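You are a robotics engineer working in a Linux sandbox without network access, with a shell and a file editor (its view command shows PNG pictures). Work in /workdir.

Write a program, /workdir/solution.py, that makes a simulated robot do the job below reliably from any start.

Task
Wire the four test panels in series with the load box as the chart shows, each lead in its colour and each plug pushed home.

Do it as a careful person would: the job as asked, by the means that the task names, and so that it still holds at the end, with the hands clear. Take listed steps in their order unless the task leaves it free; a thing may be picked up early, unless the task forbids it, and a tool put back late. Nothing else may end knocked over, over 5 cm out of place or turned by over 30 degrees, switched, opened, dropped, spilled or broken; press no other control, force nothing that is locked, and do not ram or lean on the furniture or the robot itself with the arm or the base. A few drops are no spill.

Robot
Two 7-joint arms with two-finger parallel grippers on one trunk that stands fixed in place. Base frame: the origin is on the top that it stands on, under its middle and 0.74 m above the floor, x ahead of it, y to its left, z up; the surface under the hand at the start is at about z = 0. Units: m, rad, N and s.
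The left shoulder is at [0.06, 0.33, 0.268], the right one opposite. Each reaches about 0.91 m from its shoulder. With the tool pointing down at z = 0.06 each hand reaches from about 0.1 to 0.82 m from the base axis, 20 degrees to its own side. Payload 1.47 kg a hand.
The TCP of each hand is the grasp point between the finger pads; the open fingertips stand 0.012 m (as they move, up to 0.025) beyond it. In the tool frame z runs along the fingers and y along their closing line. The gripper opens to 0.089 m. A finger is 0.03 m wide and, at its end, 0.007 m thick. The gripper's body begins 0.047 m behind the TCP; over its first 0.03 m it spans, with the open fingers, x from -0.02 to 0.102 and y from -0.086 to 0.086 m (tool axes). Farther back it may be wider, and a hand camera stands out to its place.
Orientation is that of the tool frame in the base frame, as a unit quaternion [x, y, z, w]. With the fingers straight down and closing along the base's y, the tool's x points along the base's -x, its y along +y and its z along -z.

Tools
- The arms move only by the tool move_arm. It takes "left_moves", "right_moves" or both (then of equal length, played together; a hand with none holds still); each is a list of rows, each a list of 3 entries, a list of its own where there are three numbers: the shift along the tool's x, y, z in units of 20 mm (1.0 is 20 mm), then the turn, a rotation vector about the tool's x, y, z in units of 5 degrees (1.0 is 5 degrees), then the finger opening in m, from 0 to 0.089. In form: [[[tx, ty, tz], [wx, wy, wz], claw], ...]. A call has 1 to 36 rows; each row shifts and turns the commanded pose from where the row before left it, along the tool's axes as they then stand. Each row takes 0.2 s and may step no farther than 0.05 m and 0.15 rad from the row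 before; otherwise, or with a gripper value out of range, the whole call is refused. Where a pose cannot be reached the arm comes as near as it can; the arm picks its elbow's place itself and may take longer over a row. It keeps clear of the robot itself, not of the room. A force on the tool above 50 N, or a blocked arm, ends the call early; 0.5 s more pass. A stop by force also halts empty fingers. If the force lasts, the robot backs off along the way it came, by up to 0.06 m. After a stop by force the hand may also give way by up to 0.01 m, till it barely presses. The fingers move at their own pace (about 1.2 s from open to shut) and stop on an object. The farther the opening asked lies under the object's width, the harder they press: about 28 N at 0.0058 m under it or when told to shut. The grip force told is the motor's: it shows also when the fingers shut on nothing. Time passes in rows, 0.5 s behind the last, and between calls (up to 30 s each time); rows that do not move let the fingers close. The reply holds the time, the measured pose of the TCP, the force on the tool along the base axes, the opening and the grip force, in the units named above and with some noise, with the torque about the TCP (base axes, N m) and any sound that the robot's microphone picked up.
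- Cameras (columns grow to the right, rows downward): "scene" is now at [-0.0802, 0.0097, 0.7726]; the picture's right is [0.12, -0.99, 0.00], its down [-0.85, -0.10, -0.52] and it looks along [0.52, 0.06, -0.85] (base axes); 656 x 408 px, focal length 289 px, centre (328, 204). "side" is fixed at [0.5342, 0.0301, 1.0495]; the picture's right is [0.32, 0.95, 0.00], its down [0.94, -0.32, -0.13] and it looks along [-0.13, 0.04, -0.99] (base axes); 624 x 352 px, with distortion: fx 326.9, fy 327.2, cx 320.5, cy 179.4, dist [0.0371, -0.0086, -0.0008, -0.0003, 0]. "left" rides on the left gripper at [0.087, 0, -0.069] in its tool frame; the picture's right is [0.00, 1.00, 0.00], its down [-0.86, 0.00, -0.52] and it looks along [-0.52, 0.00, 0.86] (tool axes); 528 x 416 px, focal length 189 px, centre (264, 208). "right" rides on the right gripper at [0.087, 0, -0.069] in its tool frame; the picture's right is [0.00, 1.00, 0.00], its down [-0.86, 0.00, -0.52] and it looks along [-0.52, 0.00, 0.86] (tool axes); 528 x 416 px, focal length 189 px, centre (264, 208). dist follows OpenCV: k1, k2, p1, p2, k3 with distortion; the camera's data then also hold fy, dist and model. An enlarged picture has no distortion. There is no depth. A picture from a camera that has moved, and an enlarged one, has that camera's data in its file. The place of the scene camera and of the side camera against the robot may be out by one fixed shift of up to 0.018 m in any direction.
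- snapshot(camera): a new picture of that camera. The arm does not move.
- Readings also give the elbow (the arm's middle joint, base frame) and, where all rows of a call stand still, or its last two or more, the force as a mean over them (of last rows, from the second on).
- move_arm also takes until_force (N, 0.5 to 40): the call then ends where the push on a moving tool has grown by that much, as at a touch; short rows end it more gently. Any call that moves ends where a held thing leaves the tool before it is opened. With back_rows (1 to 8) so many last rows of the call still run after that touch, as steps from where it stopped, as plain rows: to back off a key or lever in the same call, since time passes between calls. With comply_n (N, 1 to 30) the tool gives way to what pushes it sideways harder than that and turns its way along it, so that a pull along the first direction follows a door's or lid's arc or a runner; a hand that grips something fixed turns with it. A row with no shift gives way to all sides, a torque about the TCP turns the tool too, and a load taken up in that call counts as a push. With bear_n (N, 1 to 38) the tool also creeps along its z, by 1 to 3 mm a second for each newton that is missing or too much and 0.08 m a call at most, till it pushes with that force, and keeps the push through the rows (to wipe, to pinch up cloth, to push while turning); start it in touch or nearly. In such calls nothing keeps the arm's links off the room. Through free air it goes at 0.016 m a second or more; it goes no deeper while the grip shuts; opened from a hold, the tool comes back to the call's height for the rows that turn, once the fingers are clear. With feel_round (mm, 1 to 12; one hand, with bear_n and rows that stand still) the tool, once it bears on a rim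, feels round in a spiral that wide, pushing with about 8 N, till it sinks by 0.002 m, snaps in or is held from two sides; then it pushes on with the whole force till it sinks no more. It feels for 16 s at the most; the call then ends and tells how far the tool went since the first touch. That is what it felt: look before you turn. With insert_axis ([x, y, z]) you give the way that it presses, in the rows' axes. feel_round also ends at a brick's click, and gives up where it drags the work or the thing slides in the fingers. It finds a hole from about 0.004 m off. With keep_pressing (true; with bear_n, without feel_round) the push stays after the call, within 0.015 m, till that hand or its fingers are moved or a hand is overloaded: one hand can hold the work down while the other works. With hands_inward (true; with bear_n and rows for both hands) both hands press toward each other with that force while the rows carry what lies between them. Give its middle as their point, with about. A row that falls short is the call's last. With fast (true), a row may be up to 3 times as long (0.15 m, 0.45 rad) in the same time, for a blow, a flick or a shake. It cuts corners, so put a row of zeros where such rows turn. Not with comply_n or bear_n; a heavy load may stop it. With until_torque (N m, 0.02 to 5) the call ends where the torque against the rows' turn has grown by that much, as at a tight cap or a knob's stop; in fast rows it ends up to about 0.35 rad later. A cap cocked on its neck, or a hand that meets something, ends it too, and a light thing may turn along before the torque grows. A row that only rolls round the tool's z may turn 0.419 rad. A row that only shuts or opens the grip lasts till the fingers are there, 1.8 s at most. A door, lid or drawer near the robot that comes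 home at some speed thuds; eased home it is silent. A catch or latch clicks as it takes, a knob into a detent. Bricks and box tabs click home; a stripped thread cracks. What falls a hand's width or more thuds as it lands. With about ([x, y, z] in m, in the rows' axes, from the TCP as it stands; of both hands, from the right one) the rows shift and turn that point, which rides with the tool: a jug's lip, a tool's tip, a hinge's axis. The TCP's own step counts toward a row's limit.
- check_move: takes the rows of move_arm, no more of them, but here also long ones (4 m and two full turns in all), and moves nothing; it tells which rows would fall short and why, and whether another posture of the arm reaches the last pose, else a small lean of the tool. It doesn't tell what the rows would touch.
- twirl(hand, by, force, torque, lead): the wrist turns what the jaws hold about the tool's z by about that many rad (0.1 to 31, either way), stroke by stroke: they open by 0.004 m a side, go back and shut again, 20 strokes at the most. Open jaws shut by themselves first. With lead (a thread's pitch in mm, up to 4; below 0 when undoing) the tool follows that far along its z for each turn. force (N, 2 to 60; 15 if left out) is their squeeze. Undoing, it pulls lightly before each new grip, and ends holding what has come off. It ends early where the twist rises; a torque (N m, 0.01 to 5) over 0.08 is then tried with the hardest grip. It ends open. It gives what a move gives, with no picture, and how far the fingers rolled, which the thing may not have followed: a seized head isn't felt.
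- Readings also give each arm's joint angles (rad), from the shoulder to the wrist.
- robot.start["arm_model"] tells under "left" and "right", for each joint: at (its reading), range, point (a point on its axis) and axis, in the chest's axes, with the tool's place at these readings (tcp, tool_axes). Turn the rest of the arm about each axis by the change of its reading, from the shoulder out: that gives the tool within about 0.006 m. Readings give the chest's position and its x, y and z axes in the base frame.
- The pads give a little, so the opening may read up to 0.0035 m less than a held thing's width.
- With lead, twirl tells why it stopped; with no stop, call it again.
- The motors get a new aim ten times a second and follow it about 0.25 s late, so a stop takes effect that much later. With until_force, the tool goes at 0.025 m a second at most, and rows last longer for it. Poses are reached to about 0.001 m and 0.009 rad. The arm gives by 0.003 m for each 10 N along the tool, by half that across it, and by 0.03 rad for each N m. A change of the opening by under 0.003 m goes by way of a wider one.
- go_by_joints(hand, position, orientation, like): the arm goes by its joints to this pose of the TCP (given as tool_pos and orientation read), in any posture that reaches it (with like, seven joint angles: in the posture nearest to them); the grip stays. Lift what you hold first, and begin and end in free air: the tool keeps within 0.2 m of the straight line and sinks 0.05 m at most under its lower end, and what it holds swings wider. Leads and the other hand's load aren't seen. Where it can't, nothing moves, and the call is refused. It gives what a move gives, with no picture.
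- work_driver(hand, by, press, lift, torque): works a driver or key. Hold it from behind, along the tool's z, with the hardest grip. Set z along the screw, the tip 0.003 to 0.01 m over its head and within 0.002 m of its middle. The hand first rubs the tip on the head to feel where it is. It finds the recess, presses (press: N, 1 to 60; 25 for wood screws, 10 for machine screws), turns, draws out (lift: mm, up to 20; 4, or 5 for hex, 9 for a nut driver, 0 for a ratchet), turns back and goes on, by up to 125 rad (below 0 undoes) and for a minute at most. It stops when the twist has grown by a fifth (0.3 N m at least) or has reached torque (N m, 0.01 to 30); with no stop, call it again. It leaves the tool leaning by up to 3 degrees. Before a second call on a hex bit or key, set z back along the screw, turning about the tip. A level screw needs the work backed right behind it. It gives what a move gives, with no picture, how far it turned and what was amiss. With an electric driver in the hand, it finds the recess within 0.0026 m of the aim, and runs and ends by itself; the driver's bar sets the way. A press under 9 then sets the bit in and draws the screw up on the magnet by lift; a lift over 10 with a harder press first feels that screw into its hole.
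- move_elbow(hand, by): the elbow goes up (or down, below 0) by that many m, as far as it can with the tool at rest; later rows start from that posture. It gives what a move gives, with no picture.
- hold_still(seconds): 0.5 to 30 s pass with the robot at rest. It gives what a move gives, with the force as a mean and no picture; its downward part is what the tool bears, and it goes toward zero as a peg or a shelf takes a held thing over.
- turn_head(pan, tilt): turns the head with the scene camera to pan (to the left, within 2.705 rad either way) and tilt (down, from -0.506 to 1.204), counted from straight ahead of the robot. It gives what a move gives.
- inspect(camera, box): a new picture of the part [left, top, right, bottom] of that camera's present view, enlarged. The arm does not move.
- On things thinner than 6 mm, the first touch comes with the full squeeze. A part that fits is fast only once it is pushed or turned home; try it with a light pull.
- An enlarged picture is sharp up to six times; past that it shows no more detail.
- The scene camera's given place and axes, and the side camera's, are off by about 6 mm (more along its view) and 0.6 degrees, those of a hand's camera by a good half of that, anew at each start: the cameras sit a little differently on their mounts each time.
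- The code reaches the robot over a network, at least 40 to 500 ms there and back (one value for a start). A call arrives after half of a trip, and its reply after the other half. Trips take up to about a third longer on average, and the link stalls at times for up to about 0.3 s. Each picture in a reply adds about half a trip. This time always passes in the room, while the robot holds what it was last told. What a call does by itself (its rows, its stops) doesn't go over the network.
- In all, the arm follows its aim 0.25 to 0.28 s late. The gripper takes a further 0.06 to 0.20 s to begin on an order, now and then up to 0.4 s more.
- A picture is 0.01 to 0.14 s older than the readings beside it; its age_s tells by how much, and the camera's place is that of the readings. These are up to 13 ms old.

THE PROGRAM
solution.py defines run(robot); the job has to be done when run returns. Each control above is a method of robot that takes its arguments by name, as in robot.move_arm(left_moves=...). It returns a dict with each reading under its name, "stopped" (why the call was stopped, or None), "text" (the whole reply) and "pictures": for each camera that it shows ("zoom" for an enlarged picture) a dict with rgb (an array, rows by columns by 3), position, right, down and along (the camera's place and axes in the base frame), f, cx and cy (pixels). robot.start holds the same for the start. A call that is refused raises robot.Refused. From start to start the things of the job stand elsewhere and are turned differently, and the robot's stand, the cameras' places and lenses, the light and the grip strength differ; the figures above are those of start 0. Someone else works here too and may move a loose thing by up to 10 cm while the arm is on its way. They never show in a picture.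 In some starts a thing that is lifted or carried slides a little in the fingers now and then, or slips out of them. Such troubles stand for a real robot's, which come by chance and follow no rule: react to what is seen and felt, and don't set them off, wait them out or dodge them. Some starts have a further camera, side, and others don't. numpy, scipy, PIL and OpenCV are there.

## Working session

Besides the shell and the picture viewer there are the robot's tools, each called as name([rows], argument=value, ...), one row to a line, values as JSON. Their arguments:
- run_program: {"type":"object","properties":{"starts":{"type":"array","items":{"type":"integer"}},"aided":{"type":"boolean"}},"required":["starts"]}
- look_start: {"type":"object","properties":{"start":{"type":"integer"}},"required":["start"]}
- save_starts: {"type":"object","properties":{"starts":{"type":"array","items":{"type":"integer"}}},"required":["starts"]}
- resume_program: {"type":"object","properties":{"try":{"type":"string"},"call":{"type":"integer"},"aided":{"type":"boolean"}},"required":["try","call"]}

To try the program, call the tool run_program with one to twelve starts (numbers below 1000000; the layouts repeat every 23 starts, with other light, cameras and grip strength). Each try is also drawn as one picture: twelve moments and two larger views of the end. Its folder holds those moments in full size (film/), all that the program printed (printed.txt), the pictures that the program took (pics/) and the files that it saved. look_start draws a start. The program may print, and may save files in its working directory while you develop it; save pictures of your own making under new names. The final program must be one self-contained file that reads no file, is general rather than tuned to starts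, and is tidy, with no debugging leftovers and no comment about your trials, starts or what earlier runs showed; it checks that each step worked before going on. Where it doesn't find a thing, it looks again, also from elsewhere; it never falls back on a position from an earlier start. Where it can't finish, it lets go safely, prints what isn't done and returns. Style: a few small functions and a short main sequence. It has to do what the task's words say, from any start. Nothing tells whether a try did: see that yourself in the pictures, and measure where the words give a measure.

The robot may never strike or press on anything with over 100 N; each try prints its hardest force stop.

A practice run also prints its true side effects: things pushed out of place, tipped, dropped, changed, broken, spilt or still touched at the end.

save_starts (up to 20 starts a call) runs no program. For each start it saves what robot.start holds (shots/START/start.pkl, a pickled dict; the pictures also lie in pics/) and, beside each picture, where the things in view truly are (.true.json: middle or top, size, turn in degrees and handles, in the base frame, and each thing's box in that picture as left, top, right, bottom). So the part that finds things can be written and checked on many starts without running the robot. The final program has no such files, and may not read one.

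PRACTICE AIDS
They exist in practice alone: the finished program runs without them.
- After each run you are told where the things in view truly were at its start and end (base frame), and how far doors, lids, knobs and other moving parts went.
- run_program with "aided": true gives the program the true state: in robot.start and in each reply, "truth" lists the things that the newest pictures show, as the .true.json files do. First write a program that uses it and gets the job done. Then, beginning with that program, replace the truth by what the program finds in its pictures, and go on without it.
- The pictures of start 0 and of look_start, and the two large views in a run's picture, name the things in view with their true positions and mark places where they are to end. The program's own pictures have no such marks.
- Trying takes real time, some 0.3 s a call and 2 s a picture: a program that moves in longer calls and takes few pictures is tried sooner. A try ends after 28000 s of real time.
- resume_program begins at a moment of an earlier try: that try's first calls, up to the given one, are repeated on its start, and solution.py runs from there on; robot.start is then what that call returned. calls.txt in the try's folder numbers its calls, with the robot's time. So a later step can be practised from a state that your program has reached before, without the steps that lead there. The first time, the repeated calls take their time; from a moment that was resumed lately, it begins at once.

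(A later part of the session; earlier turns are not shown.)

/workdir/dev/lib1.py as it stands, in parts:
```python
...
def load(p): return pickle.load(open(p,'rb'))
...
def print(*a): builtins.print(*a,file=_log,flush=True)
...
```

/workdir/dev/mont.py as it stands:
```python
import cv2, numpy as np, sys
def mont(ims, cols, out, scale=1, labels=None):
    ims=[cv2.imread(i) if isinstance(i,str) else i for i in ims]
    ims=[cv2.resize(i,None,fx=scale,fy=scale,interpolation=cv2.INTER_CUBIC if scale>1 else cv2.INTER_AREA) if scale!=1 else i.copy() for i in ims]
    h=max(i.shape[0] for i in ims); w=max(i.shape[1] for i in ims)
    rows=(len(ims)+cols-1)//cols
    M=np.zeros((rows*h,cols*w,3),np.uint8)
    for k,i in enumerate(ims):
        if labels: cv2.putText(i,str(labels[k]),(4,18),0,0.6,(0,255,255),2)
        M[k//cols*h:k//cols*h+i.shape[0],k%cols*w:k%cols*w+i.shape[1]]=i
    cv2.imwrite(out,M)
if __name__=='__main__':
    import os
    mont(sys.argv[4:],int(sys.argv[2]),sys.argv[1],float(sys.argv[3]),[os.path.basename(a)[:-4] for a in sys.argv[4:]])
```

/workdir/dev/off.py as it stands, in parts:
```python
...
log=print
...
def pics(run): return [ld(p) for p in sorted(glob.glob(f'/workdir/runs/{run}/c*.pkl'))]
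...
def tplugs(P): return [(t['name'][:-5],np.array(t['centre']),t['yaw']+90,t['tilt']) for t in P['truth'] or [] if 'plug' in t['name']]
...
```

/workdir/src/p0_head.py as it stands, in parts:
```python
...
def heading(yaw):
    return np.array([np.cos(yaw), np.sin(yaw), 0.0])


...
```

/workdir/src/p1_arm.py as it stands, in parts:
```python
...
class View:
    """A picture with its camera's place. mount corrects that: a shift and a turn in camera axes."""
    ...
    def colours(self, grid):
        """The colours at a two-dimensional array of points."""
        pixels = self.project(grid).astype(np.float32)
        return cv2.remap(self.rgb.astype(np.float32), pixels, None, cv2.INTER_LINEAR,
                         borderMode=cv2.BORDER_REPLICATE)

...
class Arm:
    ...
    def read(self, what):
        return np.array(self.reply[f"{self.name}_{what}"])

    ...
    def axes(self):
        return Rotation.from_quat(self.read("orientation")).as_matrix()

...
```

```bash
cd /workdir && cat > tmp/t.py <<'E'
exec(open('dev/off.py').read())
import json
names=set(); ims=[]
for s in range(23):
    T={}
    for f in glob.glob(f'shots/{s}/pics/*.true.json'):
        for t in json.load(open(f))['things']: T[(t['name'],tuple(t.get('centre',t.get('top',[]))))]=t
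    names|={k[0] for k in T}
    im=np.full((240,480,3),200,'u1'); px=lambda p:(int(240-p[1]*350),int(240-p[0]*350))
    for (n,c),t in T.items():
        col={'red':(0,0,220),'blu':(220,0,0),'bla':(0,0,0)}.get(n[:3],(0,140,0))
        if 'plug' in n:
            h=heading(np.radians(t['yaw']+90)); cv2.line(im,px(np.array(c)-0.016*h),px(np.array(c)+0.012*h),col,4); cv2.line(im,px(c),px(np.array(c)+0.026*h),(255,255,255),1)
        elif 'lead' in n: cv2.circle(im,px(c),2,col,-1); cv2.polylines(im,[np.array([px(p) for p in t['corners']])],True,col,1)
        else: cv2.circle(im,px(c),3,col,-1)
    cv2.circle(im,px([.06,.33]),25,(90,90,90),-1);cv2.circle(im,px([.06,-.33]),25,(90,90,90),-1); im[:,0]=0; im[0]=0
    ims.append(im)
print(names)
mont(ims,4,'tmp/a.png',1,list(range(23)))
E
python3 tmp/t.py
```

```text
{'blue plug', 'red plug', 'black plug', 'black lead', 'blue lead', 'red lead'}
```

View /workdir/tmp/a.png

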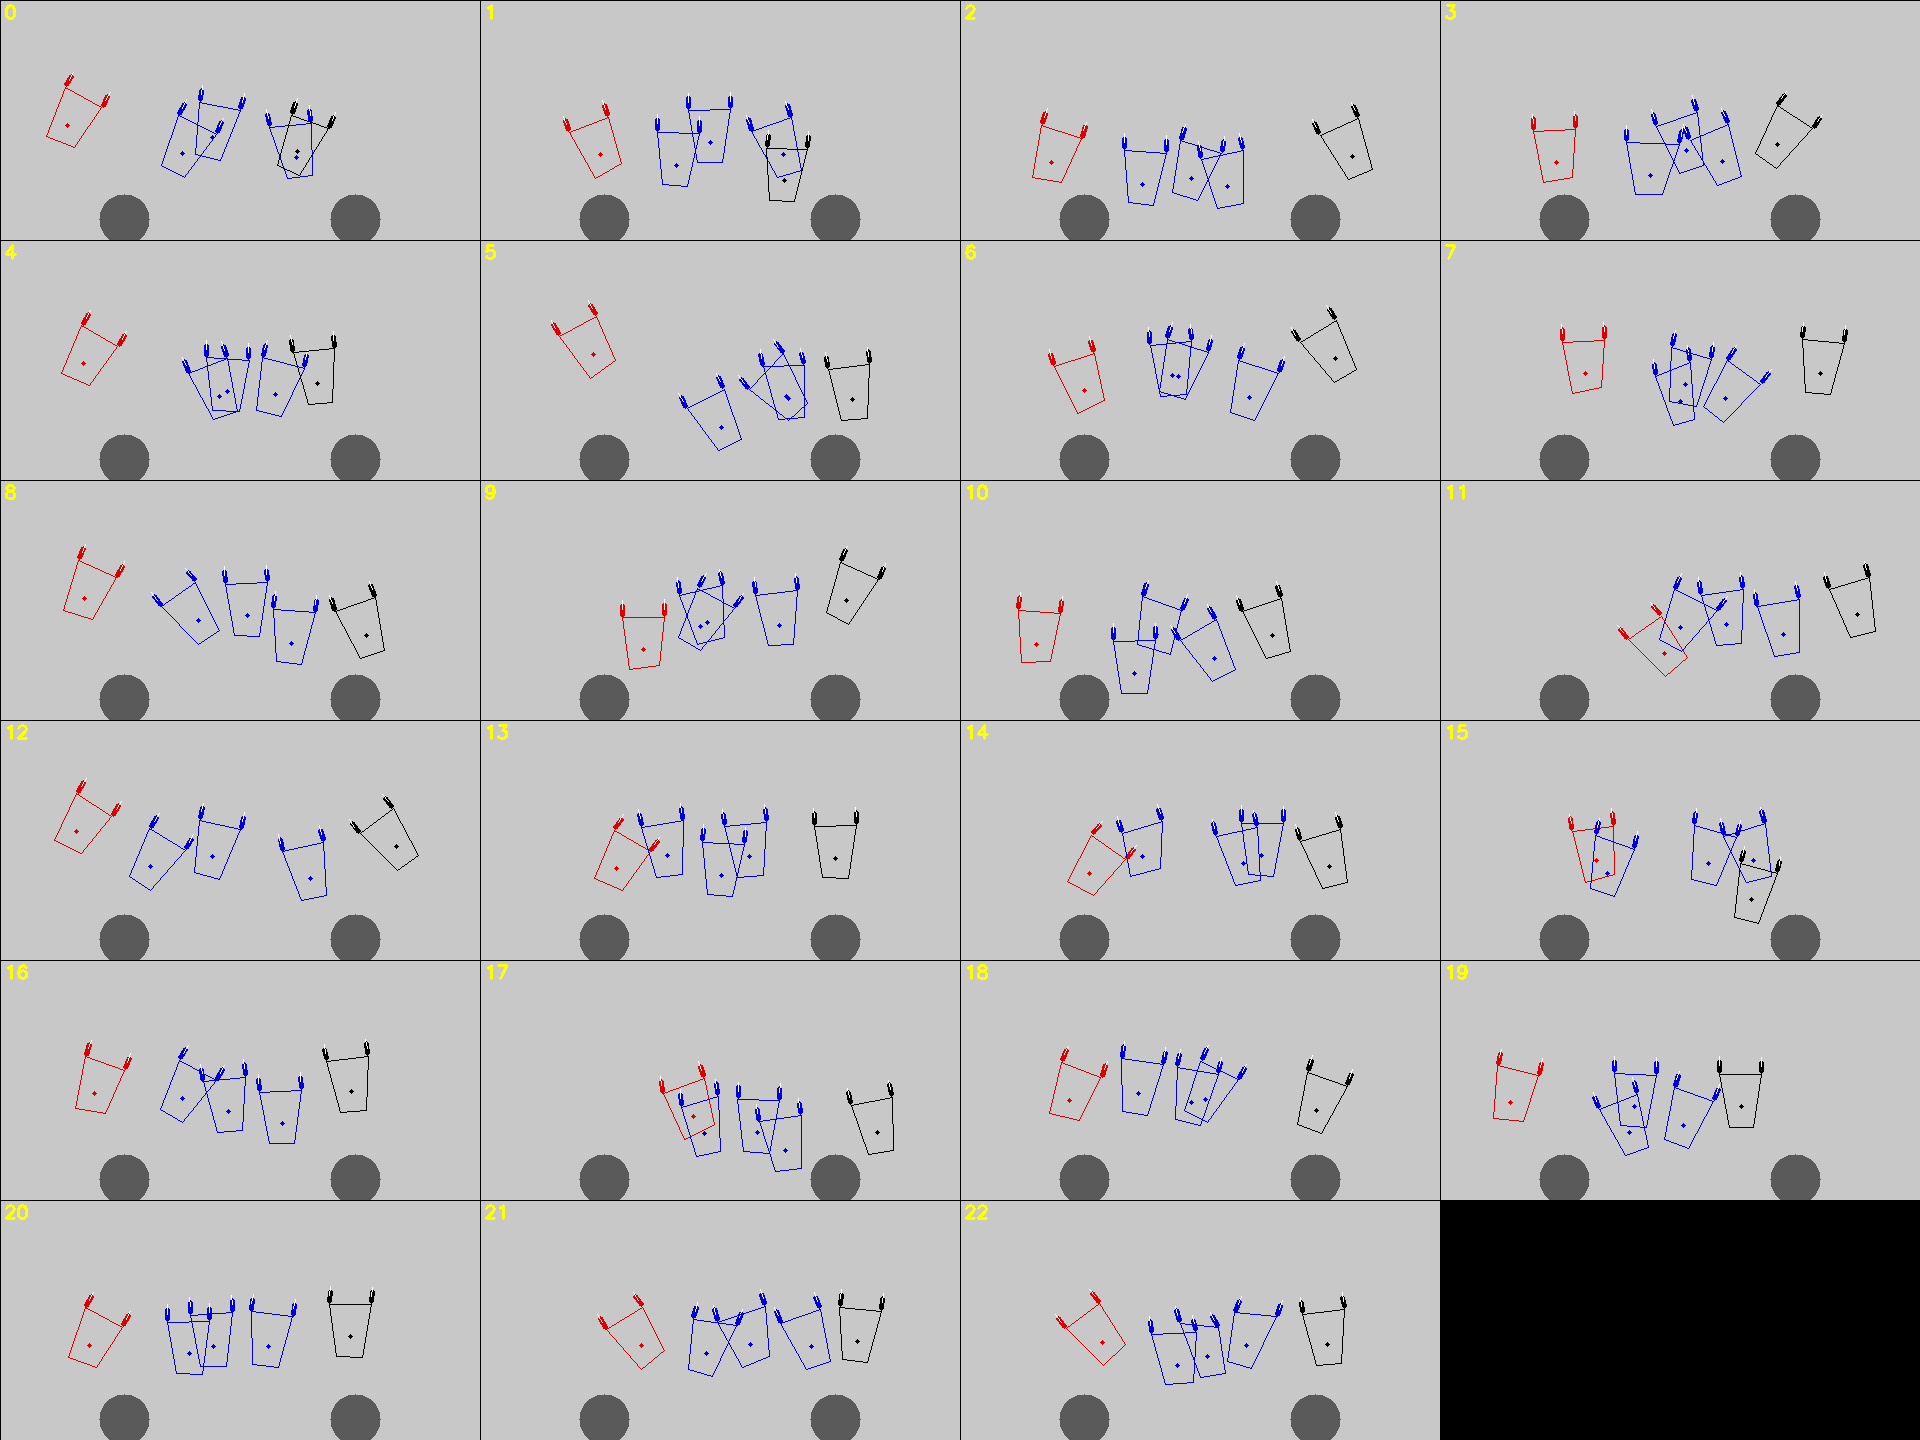

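```bash
cd /workdir && cat > tmp/t.py <<'E'
exec(open('dev/off.py').read())
import re,ast
def mounts(run):
    l=[l for l in open(f'runs/{run}/log.txt') if 'MOUNT' in l][-1]; m=ast.literal_eval(l.split('MOUNT')[1]); return dict(left=np.array(m[0]),right=np.array(m[1]))
def meas(view,pos,axes,z):
    x,y=np.meshgrid(np.arange(0.016,0.046,0.0001),np.arange(-60,61)*0.0001,indexing='ij')
    rgb=cv2.GaussianBlur(view.colours(pos+np.stack([x,y,0*x+z],-1)@axes.T),(0,0),2)
    along,across=np.linalg.norm(np.gradient(rgb,axis=(0,1)),axis=-1)
    off=np.abs(y[0])
    edge=np.argmax(np.minimum(along[:,(y[0]>0.0027)&(y[0]<0.004)].mean(1),along[:,(y[0]<-0.0027)&(y[0]>-0.004)].mean(1)))
    stripes=across[edge:,off<0.0026].mean(1)
    level=np.median(stripes[10:50])
    tip=edge+np.argmax(np.cumsum(stripes-0.35*level))
    return x[edge,0],x[tip,0],level,rgb,edge,tip
ims=[]
for r in ['009_start1','009_start10','009_start5','009_start3']:
    M=mounts(r)
    for P in pics(r):
        if 'held_pin' in P['who']:
            h=P['kw']['camera']; pos=np.array(P['read'][h+'_tool_pos']); A=Rotation.from_quat(P['read'][h+'_orientation']).as_matrix()
            t=min(tplugs(P),key=lambda t:np.linalg.norm(t[1]-pos)); c=A.T@(t[1]-pos)
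            e,tp,lv,rgb,ie,it=meas(View(P,M[h]),pos,A,c[2])
            tp_pitch=np.degrees(np.arcsin(A[2,0]))
            print(r[9:],P['n'],t[0][:3],'e %.1f t %.1f len %.1f lv %.1f'%((e-c[0]-0.012)*1000,(tp-c[0]-0.026)*1000,(tp-e)*1000,lv),t[3],'%.1f'%tp_pitch,end=' | ')
            im=np.ascontiguousarray(rgb.astype('u1')[...,::-1]); im[ie,::4]=(0,255,0); im[it,::4]=(0,255,0); ims.append(im[::-1])
mont(ims,12,'tmp/a.png',1)
E
python3 tmp/t.py
```

```text
1 40 blu e 3.4 t -0.3 len 10.3 lv 2.5 91 0.2 | 1 58 blu e 2.9 t -0.7 len 10.4 lv 2.5 90 0.2 | 1 78 blu e 4.1 t 0.5 len 10.4 lv 4.6 90 -0.1 | 1 96 blu e 4.5 t 0.8 len 10.3 lv 3.6 90 -0.0 | 1 115 blu e 2.9 t -0.8 len 10.3 lv 3.0 90 0.1 | 1 135 blu e 3.6 t 0.0 len 10.4 lv 2.4 90 0.1 | 1 152 red e 24.3 t 10.3 len 0.0 lv nan 90 -0.1 | 1 173 red e 3.7 t -0.1 len 10.2 lv 3.4 90 -0.1 | 1 193 bla e 4.0 t 0.2 len 10.2 lv 4.3 90 -0.3 | 1 212 bla e 3.5 t 0.2 len 10.7 lv 3.7 89 -0.6 | 10 42 blu e 4.4 t 0.7 len 10.3 lv 3.4 90 0.1 | 10 51 blu e 5.2 t 1.4 len 10.2 lv 3.6 90 -0.0 | 10 76 blu e 5.1 t 0.8 len 9.7 lv 5.0 90 -0.1 | 10 95 blu e 3.7 t -0.3 len 10.0 lv 5.2 90 -0.1 | 10 114 blu e 5.3 t 1.4 len 10.1 lv 3.6 90 -0.2 | 10 132 blu e 4.7 t 0.4 len 9.7 lv 3.3 92 0.0 | 10 164 blu e 3.3 t -0.5 len 10.2 lv 4.4 90 0.1 | 10 181 blu e 4.0 t 0.0 len 10.0 lv 2.8 90 0.1 | 10 202 red e 4.8 t 0.7 len 9.9 lv 3.5 90 0.1 | 10 222 red e 3.5 t -0.9 len 9.6 lv 5.0 91 -0.5 | 10 244 bla e 5.0 t 1.0 len 10.0 lv 4.3 90 0.1 | 10 262 bla e 5.6 t 1.6 len 10.0 lv 3.4 90 -0.1 | 5 40 blu e 2.4 t -2.3 len 9.3 lv 2.7 93 0.1 | 5 57 blu e 3.1 t -1.0 len 9.9 lv 2.8 90 0.2 | 5 78 blu e 4.1 t 11.6 len 21.5 lv 3.4 90 0.0 | 5 97 blu e 3.5 t -0.8 len 9.7 lv 5.6 90 -0.2 | 5 139 blu e 3.7 t -0.4 len 9.9 lv 4.7 90 -0.3 | 5 169 blu e 3.8 t 0.7 len 10.9 lv 5.2 87 -0.1 | 5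 229 blu e 2.6 t -1.7 len 9.7 lv 2.7 92 -0.3 | 5 250 blu e 11.0 t 0.9 len 3.9 lv 7.8 83 0.0 | 5 422 bla e 4.1 t 0.1 len 10.0 lv 2.9 90 0.2 | 5 439 bla e 4.7 t 0.7 len 10.0 lv 3.8 90 -0.0 | 3 293 red e 24.9 t 12.2 len 1.3 lv 0.2 90 -0.5 | 3 316 red e 4.0 t -0.1 len 9.9 lv 3.9 91 0.1 | 3 335 bla e 5.2 t 1.0 len 9.8 lv 4.7 90 0.2 | 3 353 bla e 5.2 t 1.3 len 10.1 lv 2.7 90 0.1 | 
numpy/_core/fromnumeric.py:3860: RuntimeWarning: Mean of empty slice.
  return _methods._mean(a, axis=axis, dtype=dtype,
numpy/_core/_methods.py:144: RuntimeWarning: invalid value encountered in divide
  ret = ret.dtype.type(ret / rcount)
```

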